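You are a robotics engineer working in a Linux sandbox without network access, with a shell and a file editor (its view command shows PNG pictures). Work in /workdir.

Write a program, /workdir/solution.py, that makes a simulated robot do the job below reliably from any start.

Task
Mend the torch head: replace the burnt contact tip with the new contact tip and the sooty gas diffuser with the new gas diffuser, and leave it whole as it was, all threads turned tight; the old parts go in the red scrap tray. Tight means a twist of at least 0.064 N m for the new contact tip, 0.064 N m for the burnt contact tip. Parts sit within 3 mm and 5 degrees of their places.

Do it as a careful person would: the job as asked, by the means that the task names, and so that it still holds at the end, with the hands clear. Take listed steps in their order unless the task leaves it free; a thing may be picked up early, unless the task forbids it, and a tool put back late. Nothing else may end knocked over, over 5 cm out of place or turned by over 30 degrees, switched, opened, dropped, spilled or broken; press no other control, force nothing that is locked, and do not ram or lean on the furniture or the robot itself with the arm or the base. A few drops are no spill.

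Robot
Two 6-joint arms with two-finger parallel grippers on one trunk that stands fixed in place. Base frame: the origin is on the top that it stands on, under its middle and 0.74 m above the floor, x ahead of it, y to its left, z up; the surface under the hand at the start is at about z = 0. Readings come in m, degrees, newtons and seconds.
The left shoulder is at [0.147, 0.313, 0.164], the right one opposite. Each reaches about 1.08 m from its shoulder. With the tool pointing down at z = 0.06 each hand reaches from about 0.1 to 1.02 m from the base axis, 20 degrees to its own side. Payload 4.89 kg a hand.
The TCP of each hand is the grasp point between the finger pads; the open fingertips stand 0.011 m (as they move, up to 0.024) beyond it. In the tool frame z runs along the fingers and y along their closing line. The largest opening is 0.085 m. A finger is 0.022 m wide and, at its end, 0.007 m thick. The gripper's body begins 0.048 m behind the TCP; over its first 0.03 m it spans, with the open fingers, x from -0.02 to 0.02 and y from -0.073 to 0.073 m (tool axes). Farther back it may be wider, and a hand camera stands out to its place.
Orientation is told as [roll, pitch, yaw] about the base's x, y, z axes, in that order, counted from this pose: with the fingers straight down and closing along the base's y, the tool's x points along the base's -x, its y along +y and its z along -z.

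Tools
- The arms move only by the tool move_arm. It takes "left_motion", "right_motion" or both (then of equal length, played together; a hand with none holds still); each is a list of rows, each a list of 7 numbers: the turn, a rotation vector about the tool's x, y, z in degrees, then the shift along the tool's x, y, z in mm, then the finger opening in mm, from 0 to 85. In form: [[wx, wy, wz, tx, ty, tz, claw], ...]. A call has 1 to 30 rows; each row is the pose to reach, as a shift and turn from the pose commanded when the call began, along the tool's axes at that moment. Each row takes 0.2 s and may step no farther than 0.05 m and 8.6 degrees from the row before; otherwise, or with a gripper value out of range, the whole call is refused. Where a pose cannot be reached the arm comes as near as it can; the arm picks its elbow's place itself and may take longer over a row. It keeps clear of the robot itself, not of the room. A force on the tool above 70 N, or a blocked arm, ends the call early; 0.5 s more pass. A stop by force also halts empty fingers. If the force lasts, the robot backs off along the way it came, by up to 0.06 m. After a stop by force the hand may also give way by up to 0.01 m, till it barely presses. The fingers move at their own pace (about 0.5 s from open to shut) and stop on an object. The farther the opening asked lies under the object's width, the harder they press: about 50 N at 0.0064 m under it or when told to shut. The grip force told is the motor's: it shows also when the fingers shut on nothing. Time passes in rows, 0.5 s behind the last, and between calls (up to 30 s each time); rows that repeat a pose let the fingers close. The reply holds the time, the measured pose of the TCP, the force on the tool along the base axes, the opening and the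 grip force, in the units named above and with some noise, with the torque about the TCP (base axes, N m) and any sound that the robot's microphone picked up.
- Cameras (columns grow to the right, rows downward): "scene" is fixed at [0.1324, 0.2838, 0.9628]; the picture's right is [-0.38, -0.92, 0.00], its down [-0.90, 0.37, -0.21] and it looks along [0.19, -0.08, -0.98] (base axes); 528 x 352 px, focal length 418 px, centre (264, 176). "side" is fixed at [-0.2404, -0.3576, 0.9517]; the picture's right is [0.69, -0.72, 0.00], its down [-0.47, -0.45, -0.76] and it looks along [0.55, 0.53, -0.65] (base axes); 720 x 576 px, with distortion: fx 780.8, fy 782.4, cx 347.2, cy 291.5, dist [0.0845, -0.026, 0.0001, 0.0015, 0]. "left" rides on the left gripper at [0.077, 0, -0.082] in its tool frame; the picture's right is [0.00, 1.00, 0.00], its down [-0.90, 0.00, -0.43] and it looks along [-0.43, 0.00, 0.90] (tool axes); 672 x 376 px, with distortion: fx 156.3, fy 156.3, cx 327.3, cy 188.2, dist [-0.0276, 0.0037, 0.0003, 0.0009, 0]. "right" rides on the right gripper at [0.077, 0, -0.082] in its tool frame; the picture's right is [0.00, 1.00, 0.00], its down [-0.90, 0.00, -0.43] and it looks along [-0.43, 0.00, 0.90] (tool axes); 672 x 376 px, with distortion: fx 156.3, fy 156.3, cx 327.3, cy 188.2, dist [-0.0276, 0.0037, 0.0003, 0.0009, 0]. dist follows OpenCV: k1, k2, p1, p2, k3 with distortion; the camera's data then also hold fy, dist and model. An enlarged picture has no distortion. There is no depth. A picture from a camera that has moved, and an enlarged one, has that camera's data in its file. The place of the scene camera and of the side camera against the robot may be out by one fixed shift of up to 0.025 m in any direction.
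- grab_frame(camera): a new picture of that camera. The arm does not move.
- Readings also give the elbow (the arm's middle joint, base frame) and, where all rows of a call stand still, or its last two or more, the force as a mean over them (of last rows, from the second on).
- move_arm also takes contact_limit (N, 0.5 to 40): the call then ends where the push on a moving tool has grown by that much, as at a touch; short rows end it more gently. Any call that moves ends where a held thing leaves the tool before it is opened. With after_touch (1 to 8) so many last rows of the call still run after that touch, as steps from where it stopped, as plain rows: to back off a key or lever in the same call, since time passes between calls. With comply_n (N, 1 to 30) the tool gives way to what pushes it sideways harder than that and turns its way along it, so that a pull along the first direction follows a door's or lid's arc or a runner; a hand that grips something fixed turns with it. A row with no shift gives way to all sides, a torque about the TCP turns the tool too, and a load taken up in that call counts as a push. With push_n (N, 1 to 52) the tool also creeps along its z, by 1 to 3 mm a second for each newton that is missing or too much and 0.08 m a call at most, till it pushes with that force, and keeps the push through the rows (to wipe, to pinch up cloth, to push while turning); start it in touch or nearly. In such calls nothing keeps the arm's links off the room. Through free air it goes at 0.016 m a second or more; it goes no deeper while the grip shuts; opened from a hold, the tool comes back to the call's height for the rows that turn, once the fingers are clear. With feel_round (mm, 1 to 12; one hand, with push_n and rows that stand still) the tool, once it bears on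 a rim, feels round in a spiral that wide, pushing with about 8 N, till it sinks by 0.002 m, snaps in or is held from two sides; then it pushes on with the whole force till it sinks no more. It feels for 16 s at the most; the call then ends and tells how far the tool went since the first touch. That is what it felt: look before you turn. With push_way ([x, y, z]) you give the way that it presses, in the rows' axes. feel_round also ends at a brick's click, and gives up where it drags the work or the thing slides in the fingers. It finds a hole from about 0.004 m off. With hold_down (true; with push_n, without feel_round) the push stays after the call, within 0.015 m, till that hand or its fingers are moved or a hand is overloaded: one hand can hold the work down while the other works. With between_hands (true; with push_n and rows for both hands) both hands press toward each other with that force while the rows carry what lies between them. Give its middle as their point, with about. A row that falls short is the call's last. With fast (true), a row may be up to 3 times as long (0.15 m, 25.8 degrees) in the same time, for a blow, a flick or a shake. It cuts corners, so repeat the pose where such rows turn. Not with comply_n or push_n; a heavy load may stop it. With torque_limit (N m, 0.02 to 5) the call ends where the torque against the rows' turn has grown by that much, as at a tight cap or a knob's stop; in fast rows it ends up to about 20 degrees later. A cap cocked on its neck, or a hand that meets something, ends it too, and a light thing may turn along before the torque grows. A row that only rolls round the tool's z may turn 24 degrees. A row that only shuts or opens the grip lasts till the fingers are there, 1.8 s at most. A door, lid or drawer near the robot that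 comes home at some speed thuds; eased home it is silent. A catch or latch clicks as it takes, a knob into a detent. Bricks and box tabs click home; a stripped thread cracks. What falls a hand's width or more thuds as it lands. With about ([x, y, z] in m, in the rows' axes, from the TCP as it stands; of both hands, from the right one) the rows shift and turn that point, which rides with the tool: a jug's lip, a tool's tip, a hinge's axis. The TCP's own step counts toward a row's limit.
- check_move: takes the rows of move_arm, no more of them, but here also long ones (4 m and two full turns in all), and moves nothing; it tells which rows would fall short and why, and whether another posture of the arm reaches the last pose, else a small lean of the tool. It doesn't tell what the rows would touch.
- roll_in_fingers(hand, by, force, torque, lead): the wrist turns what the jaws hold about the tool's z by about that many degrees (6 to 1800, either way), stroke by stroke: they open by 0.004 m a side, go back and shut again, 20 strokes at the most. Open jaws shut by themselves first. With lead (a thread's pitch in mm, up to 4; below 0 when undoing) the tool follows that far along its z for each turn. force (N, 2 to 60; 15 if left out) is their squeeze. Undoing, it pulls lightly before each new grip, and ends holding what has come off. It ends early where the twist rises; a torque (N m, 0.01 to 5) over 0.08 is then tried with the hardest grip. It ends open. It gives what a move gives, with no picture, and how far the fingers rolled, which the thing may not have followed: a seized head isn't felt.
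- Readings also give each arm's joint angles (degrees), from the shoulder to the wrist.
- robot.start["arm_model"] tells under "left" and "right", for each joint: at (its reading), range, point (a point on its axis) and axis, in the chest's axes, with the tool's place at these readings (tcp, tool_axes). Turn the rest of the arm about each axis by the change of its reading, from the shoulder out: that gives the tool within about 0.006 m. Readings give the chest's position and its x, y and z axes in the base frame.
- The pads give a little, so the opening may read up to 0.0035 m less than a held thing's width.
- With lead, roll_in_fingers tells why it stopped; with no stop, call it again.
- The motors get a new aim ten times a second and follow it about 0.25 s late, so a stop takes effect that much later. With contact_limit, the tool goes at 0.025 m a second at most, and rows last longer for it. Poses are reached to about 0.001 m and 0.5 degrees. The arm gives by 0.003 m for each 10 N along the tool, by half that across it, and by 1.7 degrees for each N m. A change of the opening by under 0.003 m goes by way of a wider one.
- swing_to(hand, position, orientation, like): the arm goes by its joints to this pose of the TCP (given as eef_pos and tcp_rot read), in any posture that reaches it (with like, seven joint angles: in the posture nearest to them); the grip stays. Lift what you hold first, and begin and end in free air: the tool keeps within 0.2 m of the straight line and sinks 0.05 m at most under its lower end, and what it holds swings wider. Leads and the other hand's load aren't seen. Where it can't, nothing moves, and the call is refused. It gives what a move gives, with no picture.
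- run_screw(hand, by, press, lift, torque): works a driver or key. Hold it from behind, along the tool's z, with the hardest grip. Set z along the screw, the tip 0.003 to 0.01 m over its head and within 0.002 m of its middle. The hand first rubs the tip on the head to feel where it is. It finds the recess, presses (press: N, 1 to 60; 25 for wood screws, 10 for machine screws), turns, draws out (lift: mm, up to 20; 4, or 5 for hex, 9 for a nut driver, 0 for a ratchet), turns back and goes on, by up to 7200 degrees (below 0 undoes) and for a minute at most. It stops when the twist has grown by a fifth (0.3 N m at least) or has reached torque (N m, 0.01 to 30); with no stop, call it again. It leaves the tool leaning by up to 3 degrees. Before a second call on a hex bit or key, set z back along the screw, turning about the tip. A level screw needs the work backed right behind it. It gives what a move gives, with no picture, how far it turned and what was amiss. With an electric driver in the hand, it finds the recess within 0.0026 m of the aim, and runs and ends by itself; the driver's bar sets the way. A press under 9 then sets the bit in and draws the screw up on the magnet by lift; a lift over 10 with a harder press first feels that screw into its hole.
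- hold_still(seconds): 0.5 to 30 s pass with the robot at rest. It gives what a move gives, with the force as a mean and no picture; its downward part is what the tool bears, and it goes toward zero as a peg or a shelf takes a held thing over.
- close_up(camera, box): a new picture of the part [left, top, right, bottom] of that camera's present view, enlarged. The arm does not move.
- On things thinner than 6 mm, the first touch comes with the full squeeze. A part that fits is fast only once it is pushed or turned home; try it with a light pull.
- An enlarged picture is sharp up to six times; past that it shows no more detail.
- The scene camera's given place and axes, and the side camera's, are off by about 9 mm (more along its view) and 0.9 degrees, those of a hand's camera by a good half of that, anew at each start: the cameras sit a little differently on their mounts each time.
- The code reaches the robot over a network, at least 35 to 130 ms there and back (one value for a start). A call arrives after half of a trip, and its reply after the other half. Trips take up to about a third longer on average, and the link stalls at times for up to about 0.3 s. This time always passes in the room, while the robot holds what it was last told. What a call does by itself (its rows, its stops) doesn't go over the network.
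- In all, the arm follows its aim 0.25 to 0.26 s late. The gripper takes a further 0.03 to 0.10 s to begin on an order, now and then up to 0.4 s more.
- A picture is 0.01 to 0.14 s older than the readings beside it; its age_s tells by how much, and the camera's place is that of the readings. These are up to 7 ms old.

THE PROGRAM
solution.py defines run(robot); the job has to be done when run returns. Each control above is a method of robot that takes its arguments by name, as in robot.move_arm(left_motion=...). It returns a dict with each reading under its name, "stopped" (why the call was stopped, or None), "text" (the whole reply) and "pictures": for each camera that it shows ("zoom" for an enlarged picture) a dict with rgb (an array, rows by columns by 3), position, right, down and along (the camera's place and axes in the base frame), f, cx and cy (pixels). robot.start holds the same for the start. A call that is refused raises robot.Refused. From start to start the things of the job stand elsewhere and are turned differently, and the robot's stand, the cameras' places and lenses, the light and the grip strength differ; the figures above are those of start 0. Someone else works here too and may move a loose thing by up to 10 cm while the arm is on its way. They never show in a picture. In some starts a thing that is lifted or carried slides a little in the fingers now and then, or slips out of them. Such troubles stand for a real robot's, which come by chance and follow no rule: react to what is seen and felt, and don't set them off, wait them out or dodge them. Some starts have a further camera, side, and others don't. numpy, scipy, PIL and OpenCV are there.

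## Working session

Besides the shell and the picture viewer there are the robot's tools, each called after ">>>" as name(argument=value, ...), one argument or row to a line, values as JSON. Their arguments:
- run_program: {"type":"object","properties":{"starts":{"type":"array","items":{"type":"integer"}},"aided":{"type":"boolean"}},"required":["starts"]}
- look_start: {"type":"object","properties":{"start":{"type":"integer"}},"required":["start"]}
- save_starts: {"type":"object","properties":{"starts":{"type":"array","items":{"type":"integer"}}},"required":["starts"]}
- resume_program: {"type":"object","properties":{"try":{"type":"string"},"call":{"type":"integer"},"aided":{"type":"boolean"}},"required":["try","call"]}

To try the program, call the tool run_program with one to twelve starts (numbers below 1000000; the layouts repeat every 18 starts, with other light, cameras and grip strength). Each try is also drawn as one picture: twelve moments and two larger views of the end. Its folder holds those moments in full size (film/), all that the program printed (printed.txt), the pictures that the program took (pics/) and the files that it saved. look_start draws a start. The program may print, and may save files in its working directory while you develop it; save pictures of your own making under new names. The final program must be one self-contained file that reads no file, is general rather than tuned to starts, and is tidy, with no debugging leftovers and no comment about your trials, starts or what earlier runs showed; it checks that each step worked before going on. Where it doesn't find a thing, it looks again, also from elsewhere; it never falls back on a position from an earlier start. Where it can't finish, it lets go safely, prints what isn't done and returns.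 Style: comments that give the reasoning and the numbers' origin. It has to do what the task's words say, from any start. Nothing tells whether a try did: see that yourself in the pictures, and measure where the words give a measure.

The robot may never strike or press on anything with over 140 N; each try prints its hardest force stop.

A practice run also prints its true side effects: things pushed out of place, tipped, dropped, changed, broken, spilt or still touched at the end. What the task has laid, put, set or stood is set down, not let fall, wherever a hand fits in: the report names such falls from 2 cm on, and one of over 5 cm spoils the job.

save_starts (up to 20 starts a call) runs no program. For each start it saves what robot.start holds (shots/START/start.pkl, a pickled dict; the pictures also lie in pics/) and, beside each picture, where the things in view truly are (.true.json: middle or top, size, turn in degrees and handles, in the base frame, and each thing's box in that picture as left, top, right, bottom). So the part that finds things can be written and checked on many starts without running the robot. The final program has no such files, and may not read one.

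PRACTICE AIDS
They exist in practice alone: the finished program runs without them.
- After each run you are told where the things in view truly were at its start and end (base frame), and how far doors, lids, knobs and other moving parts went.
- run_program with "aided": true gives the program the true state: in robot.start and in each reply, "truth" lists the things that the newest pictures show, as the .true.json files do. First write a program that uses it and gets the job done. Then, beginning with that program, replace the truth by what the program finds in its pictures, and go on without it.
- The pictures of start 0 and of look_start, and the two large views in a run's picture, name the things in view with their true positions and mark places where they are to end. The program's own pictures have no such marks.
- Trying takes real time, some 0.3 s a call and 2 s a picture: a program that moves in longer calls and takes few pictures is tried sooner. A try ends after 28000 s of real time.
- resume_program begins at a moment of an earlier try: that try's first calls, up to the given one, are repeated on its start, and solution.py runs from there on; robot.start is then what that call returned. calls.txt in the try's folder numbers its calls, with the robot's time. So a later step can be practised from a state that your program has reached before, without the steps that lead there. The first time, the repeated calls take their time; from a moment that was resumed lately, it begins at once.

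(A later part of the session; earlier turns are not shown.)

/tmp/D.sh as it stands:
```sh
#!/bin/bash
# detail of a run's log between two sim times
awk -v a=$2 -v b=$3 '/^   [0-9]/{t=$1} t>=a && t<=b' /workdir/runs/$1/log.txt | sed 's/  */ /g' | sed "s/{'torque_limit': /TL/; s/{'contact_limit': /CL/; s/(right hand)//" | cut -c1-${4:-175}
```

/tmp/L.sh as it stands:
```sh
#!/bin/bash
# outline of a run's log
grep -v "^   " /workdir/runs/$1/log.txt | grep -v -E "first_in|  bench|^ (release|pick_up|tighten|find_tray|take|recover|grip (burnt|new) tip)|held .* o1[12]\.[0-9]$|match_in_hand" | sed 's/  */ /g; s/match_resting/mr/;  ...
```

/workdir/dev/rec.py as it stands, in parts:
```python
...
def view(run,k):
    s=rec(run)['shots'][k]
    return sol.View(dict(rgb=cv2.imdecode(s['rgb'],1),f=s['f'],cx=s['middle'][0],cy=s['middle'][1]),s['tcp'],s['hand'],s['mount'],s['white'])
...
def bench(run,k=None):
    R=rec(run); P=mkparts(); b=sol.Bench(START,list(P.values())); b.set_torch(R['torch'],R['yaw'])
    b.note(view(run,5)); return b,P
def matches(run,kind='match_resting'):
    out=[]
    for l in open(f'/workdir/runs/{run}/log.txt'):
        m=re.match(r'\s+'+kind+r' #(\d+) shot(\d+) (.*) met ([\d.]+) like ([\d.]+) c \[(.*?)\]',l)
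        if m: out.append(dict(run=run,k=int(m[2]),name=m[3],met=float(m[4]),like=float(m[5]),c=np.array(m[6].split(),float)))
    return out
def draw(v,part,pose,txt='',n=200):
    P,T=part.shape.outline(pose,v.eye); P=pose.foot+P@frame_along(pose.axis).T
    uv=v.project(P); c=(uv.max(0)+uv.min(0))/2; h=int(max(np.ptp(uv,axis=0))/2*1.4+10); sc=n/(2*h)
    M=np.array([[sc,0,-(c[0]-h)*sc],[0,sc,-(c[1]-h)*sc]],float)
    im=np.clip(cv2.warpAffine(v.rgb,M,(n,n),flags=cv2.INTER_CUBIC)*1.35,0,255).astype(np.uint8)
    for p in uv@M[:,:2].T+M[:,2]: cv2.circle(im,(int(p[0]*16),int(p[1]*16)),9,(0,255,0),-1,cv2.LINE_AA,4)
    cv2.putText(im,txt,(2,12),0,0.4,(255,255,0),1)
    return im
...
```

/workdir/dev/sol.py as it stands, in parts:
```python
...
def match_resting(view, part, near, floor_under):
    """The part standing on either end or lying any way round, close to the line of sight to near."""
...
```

```bash
cd /workdir && /tmp/L.sh 025_start2 | sed -n '/t=383/,/t=460/p' | head -40; /tmp/D.sh 025_start2 400 432 | head -30; echo; /tmp/L.sh 025_start2 | sed -n '/t=1004/,$p' | head -40
```

```text
== attempt PICK burnt tip t=383
 find burnt tip t=383
 mt #15 shot25 burnt tip met 0.35 like 0.00 c [384.1 95. 157.2] [ 0. -0. 1.] err [ -0.9 26. 143.2] tilt 90 (0.3s)
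 survey t=387
 mr #16 shot27 burnt tip met 0.59 like 0.80 c [385.2 69.8 14. ] [ 0.62 -0.78 -0. ] err [ 0.2 0.8 -0. ] tilt 90 (3.1s)
 chose [385.2 69.8 188. 0. 0. ] open 22 cost 0.0 (3.0s)
 mr #17 shot28 burnt tip met 0.64 like 0.80 c [385.5 69.2 13.9] [ 0.63 -0.78 -0. ] err [ 0.5 0.2 -0.1] tilt 90 (3.7s)
 chose [382.7 65.3 33.9 53.8 -32. ] open 52 cost 20.5 (9.6s)
 SETBACK the hand met something on its way down
 find burnt tip t=419
 chose [385.5 69.2 187.9 0. 0. ] open 52 cost 0.0 (1.0s)
 mr #18 shot29 burnt tip met 0.61 like 0.81 c [385.5 69.3 13.9] [ 0.63 -0.78 -0. ] err [ 0.5 0.3 -0.1] tilt 90 (5.8s)
 chose [382.7 65.4 33.9 53.7 -32. ] open 52 cost 20.5 (9.1s)
 SETBACK the hand met something on its way down
 find burnt tip t=442
 chose [385.5 69.3 187.9 0. 0. ] open 52 cost 0.0 (1.0s)
 mr #19 shot30 burnt tip met 0.59 like 0.67 c [385.3 69.2 13.9] [ 0.63 -0.78 -0. ] err [ 0.3 0.2 -0.1] tilt 90 (3.7s)
 chose [382.5 65.3 33.9 53.9 -32. ] open 52 cost 20.5 (7.9s)
 SETBACK the hand met something on its way down
 find burnt tip t=466
 chose [385.3 69.2 187.9 0. 0. ] open 52 cost 0.0 (1.1s)
 mr #20 shot31 burnt tip met 0.66 like 0.78 c [385.6 69.3 13.9] [ 0.63 -0.78 -0. ] err [ 0.6 0.3 -0.1] tilt 90 (4.0s)
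 chose [382.8 65.4 33.9 53.9 -32. ] open 52 cost 20.5 (9.7s)
 SETBACK the hand met something on its way down
 find burnt tip t=490
 chose [385.6 69.3 187.9 -0. 0. ] open 52 cost 0.0 (1.5s)
 mr #21 shot32 burnt tip met 0.61 like 0.78 c [385.7 69.4 13.9] [ 0.63 -0.78 -0. ] err [ 0.7 0.4 -0.1] tilt 90 (3.1s)
 chose [382.9 65.5 33.9 53.9 -32. ] open 52 cost 20.5 (11.2s)
 SETBACK the hand met something on its way down
 find burnt tip t=513
 chose [385.7 69.4 187.9 0. 0. ] open 52 cost 0.0 (0.7s)
 mr #22 shot33 burnt tip met 0.61 like 0.66 c [385.4 69.1 13.9] [ 0.63 -0.78 -0. ] err [ 0.4 0.1 -0.1] tilt 90 (2.8s)
 chose [382.6 65.3 34. 53.9 -32. ] open 52 cost 20.5 (6.7s)
 SETBACK the hand met something on its way down
 find burnt tip t=534
 chose [385.4 69.1 187.9 0. 0. ] open 52 cost 0.0 (0.8s)
 mr #23 shot34 burnt tip met 0.62 like 0.75 c [385.5 69.5 13.9] [ 0.63 -0.78 -0. ] err [ 0.5 0.5 -0.1] tilt 90 (2.3s)
 chose [382.7 65.7 33.9 53.9 -32. ] open 52 cost 20.5 (7.8s)
 SETBACK the hand met something on its way down
 find burnt tip t=553
 407.9 mv2 [ 0. 0. 0. 0. 0. 0. 51.7] -> [386.2 69.6 187.7] [-0.1 -0.2 -0.1] F [ 0.3 0. -0.3] T0.00 o52.0 g0 
 410.9 mv10 [-15.2 -29.4 -52.4 3.5 -4.3 9.8 51.7] -> [383. 65.9 178.5] [ 0. -32.1 54. ] F [ 0.6 -0.3 -0.5] T-0.01 o52.0 g0 
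 411.6 mv1 [ 0.1 0.1 0.1 0.4 -0.1 -0.3 51.7] -> [383.1 65.3 177.8] [ 0.1 -32. 53.8] F [-0.7 0.2 0.5] T0.00 o52.0 g0 
 415.0 mv20 [ 0.1 0. -0. 52.5 -0.1 84.1 51.7] CL4.0} -> [383.2 65.1 117.7] [ 0.1 -32. 53.8] F [-0.5 -1.2 1.6] T0.07 o52.0 g0 stopped in row 14 : the force on the tool change 
 SETBACK the hand met something on its way down
 recover t=415
 416.6 mv5 [ 0.1 0. 0. -5.3 0. -8.5 51.7] -> [382.8 65.4 127.9] [ 0. -32. 53.8] F [0.2 0.3 0.4] T-0.01 o52.0 g0 
 419.0 mv9 [ 0. 0. 0. -28.5 -0.5 -45.6 51.7] -> [383.2 63.9 182.3] [ 0. -32. 53.8] F [ 0. -0.1 0.1] T-0.01 o52.0 g0 
 find burnt tip t=419
 first_in_reach t=419
 chose [385.5 69.2 187.9 0. 0. ] open 52 cost 0.0 (1.0s)
 422.1 mv10 [15. 29.6 52.4 -7.7 1.2 -1.7 51.7] -> [384.5 69.4 187.6] [-0.4 -0.2 0. ] F [ 0. 0.7 -0.1] T0.00 o52.0 g0 
 423.2 rest F [ 0. 0.4 -0.6] T0.00
 match_resting #18 shot29 burnt tip met 0.61 like 0.81 c [385.5 69.3 13.9] axis [ 0.63 -0.78 -0. ] err [ 0.5 0.3 -0.1] tilt 90 (5.8s)
 take burnt tip t=423
 first_in_reach t=423
 chose [382.7 65.4 33.9 53.7 -32. ] open 52 cost 20.5 (9.1s)
 431.2 mv2 [ 0. 0. 0. 0. 0. 0. 51.7] -> [384.7 69.5 187.7] [-0.3 -0.2 0.2] F [0.1 0.1 0.1] T0.02 o52.0 g0 

== attempt PICK new diffuser t=1004
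 find new diffuser t=1004
 mt #43 shot57 new diffuser met 0.46 like 0.14 c [384.6 95. 140.8] [-0. -0. 1.] err [320.6 49. 130.8] tilt 90 (0.3s)
 survey t=1006
 mr #44 shot59 new diffuser met 0.82 like 0.93 c [359.4 119.6 18. ] [ 0. -1. -0.01] err [295.4 73.6 8. ] tilt 90 (1.6s)
 chose [359.4 119.6 184. -0. 0. ] open 31 cost 0.0 (1.9s)
 mr #45 shot60 new diffuser met 0.78 like 0.89 c [357.7 118.5 18. ] [ 0. -1. -0.01] err [293.7 72.5 8. ] tilt 90 (1.6s)
 chose [357.7 136.7 32.1 90.1 55. ] open 30 cost 6.6 (11.3s)
 grip new diffuser t=1042
 SETBACK the fingers shut to 6.8 mm on a part of 20 mm
 find new diffuser t=1052
 chose [357.7 118.5 184. 0. 0. ] open 30 cost 0.0 (1.5s)
 mr #46 shot61 new diffuser met 0.72 like 0.79 c [357.5 119. 18. ] [ 0. -1. -0.01] err [293.5 73. 8. ] tilt 90 (1.5s)
 chose [357.5 134.6 35.5 -89.8 -32. ] open 30 cost 6.1 (15.9s)
 grip new diffuser t=1087
 SETBACK the fingers shut to 7.8 mm on a part of 20 mm
 find new diffuser t=1096
 chose [357.5 119. 184. 0. 0. ] open 30 cost 0.0 (1.1s)
 mr #47 shot62 new diffuser met 0.73 like 0.93 c [357.8 118.6 18. ] [-0.01 1. 0.01] err [293.8 72.6 8. ] tilt 90 (1.1s)
 chose [357.7 136.8 32.1 90.3 55. ] open 30 cost 6.6 (16.6s)
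 grip new diffuser t=1128
 SETBACK the fingers shut to 8.4 mm on a part of 20 mm
 find new diffuser t=1137
 chose [357.8 118.6 184. -0. 0. ] open 30 cost 0.0 (1.8s)
 mr #48 shot63 new diffuser met 0.73 like 0.92 c [357.9 118.8 18. ] [ 0. -1. -0.01] err [293.9 72.8 8. ] tilt 90 (1.1s)
 chose [357.9 134.4 35.5 -89.8 -32. ] open 30 cost 6.1 (15.6s)
 grip new diffuser t=1169
 SETBACK the fingers shut to 8.5 mm on a part of 20 mm
 find new diffuser t=1179
 chose [357.9 118.8 184. 0. 0. ] open 30 cost 0.0 (0.9s)
 mr #49 shot64 new diffuser met 0.71 like 0.91 c [357.9 118.7 18. ] [ 0.01 -1. -0.01] err [293.9 72.7 8. ] tilt 90 (1.5s)
 chose [357.7 136.9 32.1 90.4 55. ] open 30 cost 6.6 (18.6s)
 grip new diffuser t=1218
 SETBACK the fingers shut to 8.7 mm on a part of 20 mm
 find new diffuser t=1227
 chose [357.9 118.7 184. 0. 0. ] open 30 cost 0.0 (1.2s)
 mr #50 shot65 new diffuser met 0.74 like 0.93 c [358.1 118.9 18. ] [ 0. -1. -0.01] err [294.1 72.9 8. ] tilt 90 (1.2s)
 chose [354.8 131.1 35.3 -74.9 -15. ] open 37 cost 20.8 (13.8s)
 grip new diffuser t=1260
 SETBACK the fingers shut to 7.5 mm on a part of 20 mm
```

```bash
cd /workdir && cat /tmp/r6.py; cat dev/rec.py; /tmp/L.sh 025_start13 | sed -n '/t=798/,$p' | head -30
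```

```text
import sys; sys.path.insert(0,'/workdir/dev')
from rec import *
ims=[]
for a in sys.argv[2:]:
    r,k=a.split(':'); v=view(r,int(k)); im=np.clip(v.rgb*1.2,0,255).astype(np.uint8); im=cv2.resize(im,(560,315),interpolation=cv2.INTER_AREA)
    cv2.putText(im,a,(2,12),0,0.45,(0,255,0),1); ims.append(im)
sheet(ims,int(sys.argv[1]))
"""access to the pictures that the harness saved"""
import pickle,re,cv2,numpy as np,sol
from sol import *
np.set_printoptions(precision=2,suppress=True,linewidth=170)
NAMES={'nozzle': 'shroud nozzle', 'sooty diffuser': 'sooty gas diffuser', 'burnt tip': 'burnt contact tip','new diffuser': 'new gas diffuser', 'new tip': 'new contact tip'}
def mkparts():
    return {p.name:p for p in (Part('nozzle',NOZZLE,STEEL),Part('sooty diffuser',DIFFUSER,SOOT,True),Part('burnt tip',TIP,BURNT,True),Part('new diffuser',DIFFUSER,CERAMIC),Part('new tip',TIP,COPPER))}
START=pickle.load(open('/workdir/shots/0/start.pkl','rb'))
_C={}
def rec(run):
    if run not in _C: _C[run]=pickle.load(open(f'/workdir/runs/{run}/shots.pkl','rb'))
    return _C[run]
def view(run,k):
    s=rec(run)['shots'][k]
    return sol.View(dict(rgb=cv2.imdecode(s['rgb'],1),f=s['f'],cx=s['middle'][0],cy=s['middle'][1]),s['tcp'],s['hand'],s['mount'],s['white'])
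def truth(run,k,name):
    for t in rec(run)['shots'][k]['truth'] or []:
        if t['name']==NAMES.get(name,name) and 'centre' in t: return t
def bench(run,k=None):
    R=rec(run); P=mkparts(); b=sol.Bench(START,list(P.values())); b.set_torch(R['torch'],R['yaw'])
    b.note(view(run,5)); return b,P
def matches(run,kind='match_resting'):
    out=[]
    for l in open(f'/workdir/runs/{run}/log.txt'):
        m=re.match(r'\s+'+kind+r' #(\d+) shot(\d+) (.*) met ([\d.]+) like ([\d.]+) c \[(.*?)\]',l)
        if m: out.append(dict(run=run,k=int(m[2]),name=m[3],met=float(m[4]),like=float(m[5]),c=np.array(m[6].split(),float)))
    return out
def draw(v,part,pose,txt='',n=200):
    P,T=part.shape.outline(pose,v.eye); P=pose.foot+P@frame_along(pose.axis).T
    uv=v.project(P); c=(uv.max(0)+uv.min(0))/2; h=int(max(np.ptp(uv,axis=0))/2*1.4+10); sc=n/(2*h)
    M=np.array([[sc,0,-(c[0]-h)*sc],[0,sc,-(c[1]-h)*sc]],float)
    im=np.clip(cv2.warpAffine(v.rgb,M,(n,n),flags=cv2.INTER_CUBIC)*1.35,0,255).astype(np.uint8)
    for p in uv@M[:,:2].T+M[:,2]: cv2.circle(im,(int(p[0]*16),int(p[1]*16)),9,(0,255,0),-1,cv2.LINE_AA,4)
    cv2.putText(im,txt,(2,12),0,0.4,(255,255,0),1)
    return im
def sheet(ims,cols,f='/tmp/v/a.png'):
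    ims=list(ims)
    while len(ims)%cols: ims.append(np.zeros_like(ims[0]))
    cv2.imwrite(f,np.vstack([np.hstack(ims[i:i+cols]) for i in range(0,len(ims),cols)])[:,:,::-1])
== attempt PICK new diffuser t=798
 find new diffuser t=798
 mt #39 shot54 new diffuser met 0.39 like 0.26 c [334.5 145.4 140.1] [-0. 0. 1.] err [303.5 -49.6 130.1] tilt 90 (0.2s)
 survey t=801
 mr #40 shot56 new diffuser met 0.44 like 0.26 c [ 495.2 -319.2 10. ] [ 1. -0.1 -0. ] err [ 464.2 -514.2 -0. ] tilt 90 (1.0s)
 mr #41 shot57 new diffuser met 0.66 like 0.82 c [305.7 171.9 18. ] [-1. 0. -0.01] err [274.7 -23.1 8. ] tilt 90 (0.9s)
 chose [305.7 171.9 176. 0. 0. ] open 30 cost 0.0 (1.3s)
 mr #42 shot58 new diffuser met 0.85 like 0.91 c [307.5 168.9 18. ] [ 0. -1. -0.01] err [276.5 -26.1 8. ] tilt 90 (1.7s)
 chose [307.5 187.1 32.1 90.3 55. ] open 30 cost 6.6 (5.0s)
 grip new diffuser t=834
 SETBACK the fingers shut to 8.2 mm on a part of 20 mm
 find new diffuser t=843
 chose [307.5 168.9 184. 0. 0. ] open 30 cost 0.0 (1.2s)
 mr #43 shot59 new diffuser met 0.83 like 0.92 c [307.7 168.7 18. ] [ 0. -1. -0.01] err [276.7 -26.3 8. ] tilt 90 (1.1s)
 chose [307.6 184.3 35.5 -89.9 -32. ] open 30 cost 6.1 (5.6s)
 grip new diffuser t=870
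 SETBACK the fingers shut to 8.8 mm on a part of 20 mm
 find new diffuser t=880
 chose [307.7 168.7 184. 0. 0. ] open 30 cost 0.0 (1.1s)
 mr #44 shot60 new diffuser met 0.81 like 0.88 c [307.8 168.5 18. ] [-0.01 1. 0.01] err [276.8 -26.5 8. ] tilt 90 (1.1s)
 chose [307.7 186.7 32.1 90.3 55. ] open 30 cost 6.6 (5.4s)
 grip new diffuser t=914
 SETBACK the fingers shut to 8.2 mm on a part of 20 mm
 find new diffuser t=924
 chose [307.8 168.5 184. 0. 0. ] open 30 cost 0.0 (2.0s)
 mr #45 shot61 new diffuser met 0.83 like 0.93 c [307.5 168.8 18. ] [-0. -1. -0.01] err [276.5 -26.2 8. ] tilt 90 (1.2s)
 chose [307.6 184.5 35.5 -90.2 -32. ] open 30 cost 6.1 (7.0s)
 grip new diffuser t=954
 SETBACK the fingers shut to 7.8 mm on a part of 20 mm
 find new diffuser t=964
```

```bash
cd /workdir && rm -f /tmp/v/a.png && cat > /tmp/s1.py <<'EOF'
import sys; sys.path.insert(0,'/workdir/dev')
from rec import *
ims=[]
for r,k in [('025_start2',59),('025_start2',60),('025_start13',57),('025_start13',58)]:
    v=view(r,k); b,P=bench(r); p=P['new diffuser']; m=[x for x in matches(r) if x['k']==k][0]
    M=match_resting(v,p,m['c'],b.floor_under); ims.append(draw(v,p,M.pose,'%.2f'%M.met,n=280))
a=np.hstack(ims)
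w=[cv2.resize(np.clip(view(r,k).rgb*1.2,0,255).astype(np.uint8),(560,315)) for r,k in [('025_start2',58),('025_start2',28)]]
cv2.imwrite('/tmp/v/a.png',np.vstack([a,np.hstack(w)])[:,:,::-1])
EOF
OMP_NUM_THREADS=1 python3 /tmp/s1.py
```

```text
(no output)
```

View /tmp/v/a.png

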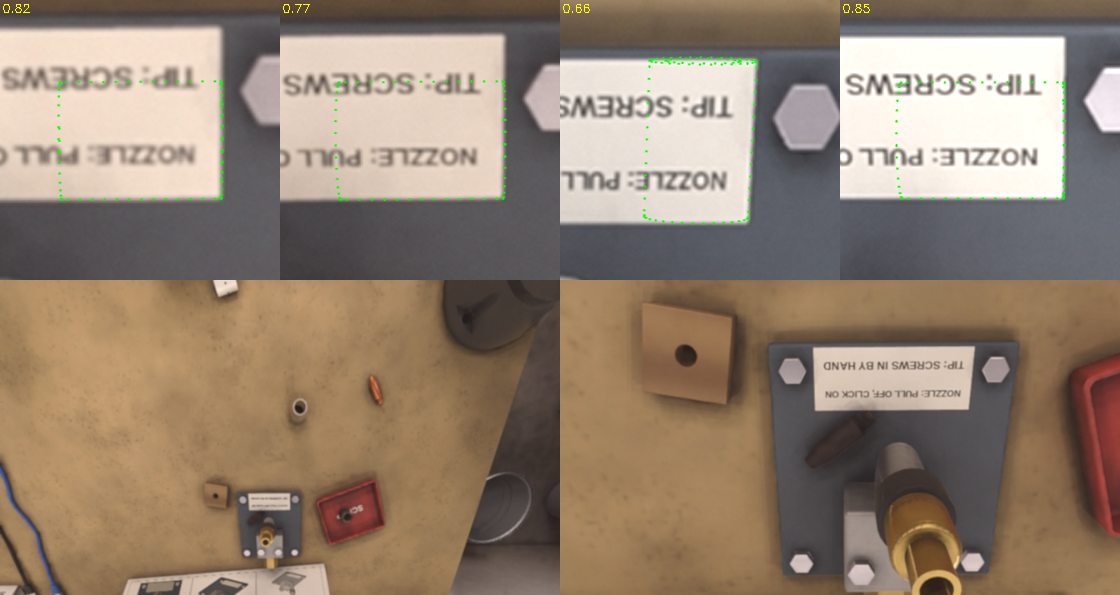

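```bash
cd /workdir && /tmp/L.sh 025_start3 | sed -n '/t=492/,/t=560/p' | head -24; echo; /tmp/L.sh 025_start4 | sed -n '/t=490/,/t=610/p' | head -34; echo; /tmp/L.sh 025_start9 | sed -n '/t=375/,/t=420/p' | head -14; /tmp/L.sh 025_start9 | sed -n '/t=521/,/t=571/p' | head -14; grep -E "bench torch" runs/025_start3/log.txt | sed -n '3p;4p' ; /tmp/L.sh 025_start3 | sed -n '/t=240/,/t=275/p' | head
```

```text
== attempt PICK burnt tip t=492
 find burnt tip t=492
 mt #19 shot30 burnt tip met 0.43 like 0.00 c [384.1 95.8 162.3] [ 0. -0. 1.] err [ 6.1 151.8 156.3] tilt 90 (0.5s)
 survey t=494
 mr #20 shot32 burnt tip met 0.82 like 0.75 c [377.8 -56.3 6. ] [-0.9 0.44 0. ] err [-0.2 -0.3 0. ] tilt 90 (3.2s)
 chose [377.8 -56.3 108. 0. 0. ] open 22 cost 0.0 (3.2s)
 mr #21 shot33 burnt tip met 0.85 like 0.76 c [378. -56.5 6.1] [-0.9 0.44 -0. ] err [ 0. -0.5 0.1] tilt 90 (2.6s)
 chose [372. -53.6 27.4 -26. -15. ] open 22 cost 0.9 (3.0s)
== attempt END burnt tip t=532
 chose [353.6 249.2 181. 0. 0. ] open 12 cost 0.0 (0.9s)
 put_down t=537
 SETBACK the hand finds no room there
 chose [353.4 249.9 181. 0. 0. ] open 12 cost 0.0 (0.4s)
 put_down t=543
 SETBACK the hand finds no room there
 chose [353.4 249.9 181. -0. 0. ] open 12 cost 0.0 (0.3s)
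 put_down t=548
 SETBACK the hand finds no room there
 chose [353.4 249.9 181. -0. 0. ] open 12 cost 0.0 (0.3s)
 put_down t=554
 SETBACK the hand finds no room there
 chose [353.5 249.7 181. 0. 0. ] open 12 cost 0.0 (0.4s)
 put_down t=561
 SETBACK the hand finds no room there

== attempt PICK burnt tip t=490
 find burnt tip t=490
 mt #20 shot32 burnt tip met 0.37 like 0.00 c [334.1 94.8 162. ] [ 0. -0. 1.] err [ -6.9 -101.2 156. ] tilt 90 (0.2s)
 survey t=494
 mr #21 shot34 burnt tip met 0.77 like 0.71 c [341.2 196.3 6. ] [-0.45 -0.9 -0. ] err [ 0.2 0.3 -0. ] tilt 90 (3.7s)
 chose [341.2 196.3 116. -0. 0. ] open 22 cost 0.0 (3.1s)
 mr #22 shot35 burnt tip met 0.86 like 0.81 c [341.2 196.5 6. ] [-0.44 -0.9 -0. ] err [ 0.2 0.5 -0. ] tilt 90 (3.9s)
 chose [334.5 192. 25.2 33.6 0. ] open 37 cost 15.2 (8.0s)
 SETBACK the fingers shut to 0.2 mm on a part of 12 mm
 find burnt tip t=538
 chose [341.2 196.5 116. 0. 0. ] open 22 cost 0.0 (0.5s)
 mr #23 shot36 burnt tip met 0.31 like 0.00 c [359. 194.1 20. ] [-0. 0. 1.] err [102. -5.9 14. ] tilt 90 (1.8s)
 survey t=541
 mr #24 shot38 burnt tip met 0.84 like 0.72 c [256.8 199.8 6. ] [-0.97 -0.23 0. ] err [-0.2 -0.2 -0. ] tilt 90 (2.8s)
 chose [256.8 199.8 116. 90. 0. ] open 22 cost 0.0 (2.7s)
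 mr #25 shot39 burnt tip met 0.74 like 0.72 c [257. 199.6 5.9] [-0.97 -0.23 0. ] err [ 0. -0.4 -0.1] tilt 90 (2.4s)
 chose [250.2 198. 25.2 13.4 0. ] open 22 cost 1.1 (4.3s)
== attempt END burnt tip t=586
 chose [376.2 289.5 181. 0. 0. ] open 12 cost 0.0 (0.7s)
 put_down t=589
 SETBACK the hand finds no room there
 chose [377. 290.3 181. -0. 0. ] open 12 cost 0.0 (0.4s)
 put_down t=596
 SETBACK the hand finds no room there
 chose [377.3 290.3 181. 0. 0. ] open 12 cost 0.0 (0.3s)
 put_down t=602
 SETBACK the hand finds no room there
 chose [377.2 290.3 181. 0. 0. ] open 12 cost 0.0 (0.7s)
 put_down t=608
 SETBACK the hand finds no room there
 chose [377.2 290.3 181. 0. 0. ] open 12 cost 0.0 (0.4s)
 put_down t=614
 SETBACK the hand finds no room there
 chose [377.2 290.3 181. 0. 0. ] open 12 cost 0.0 (0.4s)

== attempt PICK burnt tip t=375
 find burnt tip t=375
 mt #15 shot25 burnt tip met 0.45 like 0.00 c [334. 145. 158.] [-0. -0. 1.] err [ 85. -100. 148.] tilt 90 (0.2s)
 survey t=382
 mr #16 shot27 burnt tip met 0.73 like 0.55 c [249.4 245.4 10. ] [-0.78 0.63 0. ] err [ 0.4 0.4 -0. ] tilt 90 (3.6s)
 chose [249.4 245.4 112. 0. 0. ] open 22 cost 0.0 (3.0s)
 mr #17 shot28 burnt tip met 0.73 like 0.41 c [249.6 245.5 10. ] [-0.77 0.63 -0. ] err [0.6 0.5 0. ] tilt 90 (3.7s)
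 SETBACK the hand finds no room there
 find burnt tip t=404
 chose [249.6 245.5 112. 0. 0. ] open 22 cost 0.0 (0.3s)
 mr #18 shot29 burnt tip met 0.73 like 0.49 c [249.9 245.4 10. ] [-0.77 0.63 -0. ] err [ 0.9 0.4 -0. ] tilt 90 (3.1s)
 SETBACK the hand finds no room there
 find burnt tip t=413
 chose [249.9 245.4 112. 0. 0. ] open 22 cost 0.0 (0.4s)
== attempt PICK new tip t=521
 find new tip t=521
 mt #28 shot39 new tip met 0.43 like 0.00 c [335.5 144. 158.7] [ 0. -0. 1.] err [ 50.5 -107. 148.7] tilt 90 (0.2s)
 survey t=524
 mr #29 shot41 new tip met 0.87 like 0.39 c [285.1 250.5 10. ] [-0.3 0.96 -0. ] err [ 0.1 -0.5 -0. ] tilt 90 (2.4s)
 chose [285.1 250.5 112. -0. 0. ] open 22 cost 0.0 (2.4s)
 mr #30 shot42 new tip met 0.89 like 0.43 c [285.3 250.7 9.8] [-0.3 0.96 -0. ] err [ 0.3 -0.3 -0.2] tilt 90 (3.0s)
 SETBACK the hand finds no room there
 find new tip t=544
 chose [285.3 250.7 111.8 0. 0. ] open 22 cost 0.0 (0.4s)
 mr #31 shot43 new tip met 0.91 like 0.45 c [285.2 250.5 9.8] [-0.3 0.96 0. ] err [ 0.2 -0.5 -0.2] tilt 90 (2.2s)
 chose [281.5 262.6 31.3 -72.8 -32. ] open 22 cost 6.0 (4.8s)
 INJECTED drop of the new tip in row 0 of 8
 (dropped) the part has slipped out of the fingers
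  bench torch [385.2  94.8   0. ] tray (array([297.9, 249.8,  11. ]), -9) block [253.9 -67.7   7. ] leaflet [602.3  91.1 121.3] bare 152
  bench torch [385.2  94.8   0. ] tray (array([297.9, 249.3,  11. ]), -9) block [253.8 -67.7   7. ] leaflet [602.1  90.5 121.3] bare 152
== attempt PICK sooty diffuser t=240
== attempt END sooty diffuser t=240
 chose [352.9 249.3 181. -0. 0. ] open 20 cost 0.0 (0.5s)
 put_down t=243
 chose [299. 249.9 36.1 0. 0. ] open 30 cost 2.8 (9.1s)
 chose [353.6 249.9 181. 0. 0. ] open 31 cost 0.0 (0.4s)
 find sooty diffuser t=269
 chose [298.5 250.1 111.9 0. 0. ] open 31 cost 0.0 (0.9s)
 mr #13 shot23 sooty diffuser met 0.93 like 0.74 c [298.3 250. 18.3] [-0. 0. -1.] err [ 0.3 -0. 0.3] tilt 0 (1.1s)
== attempt off burnt tip t=272
```

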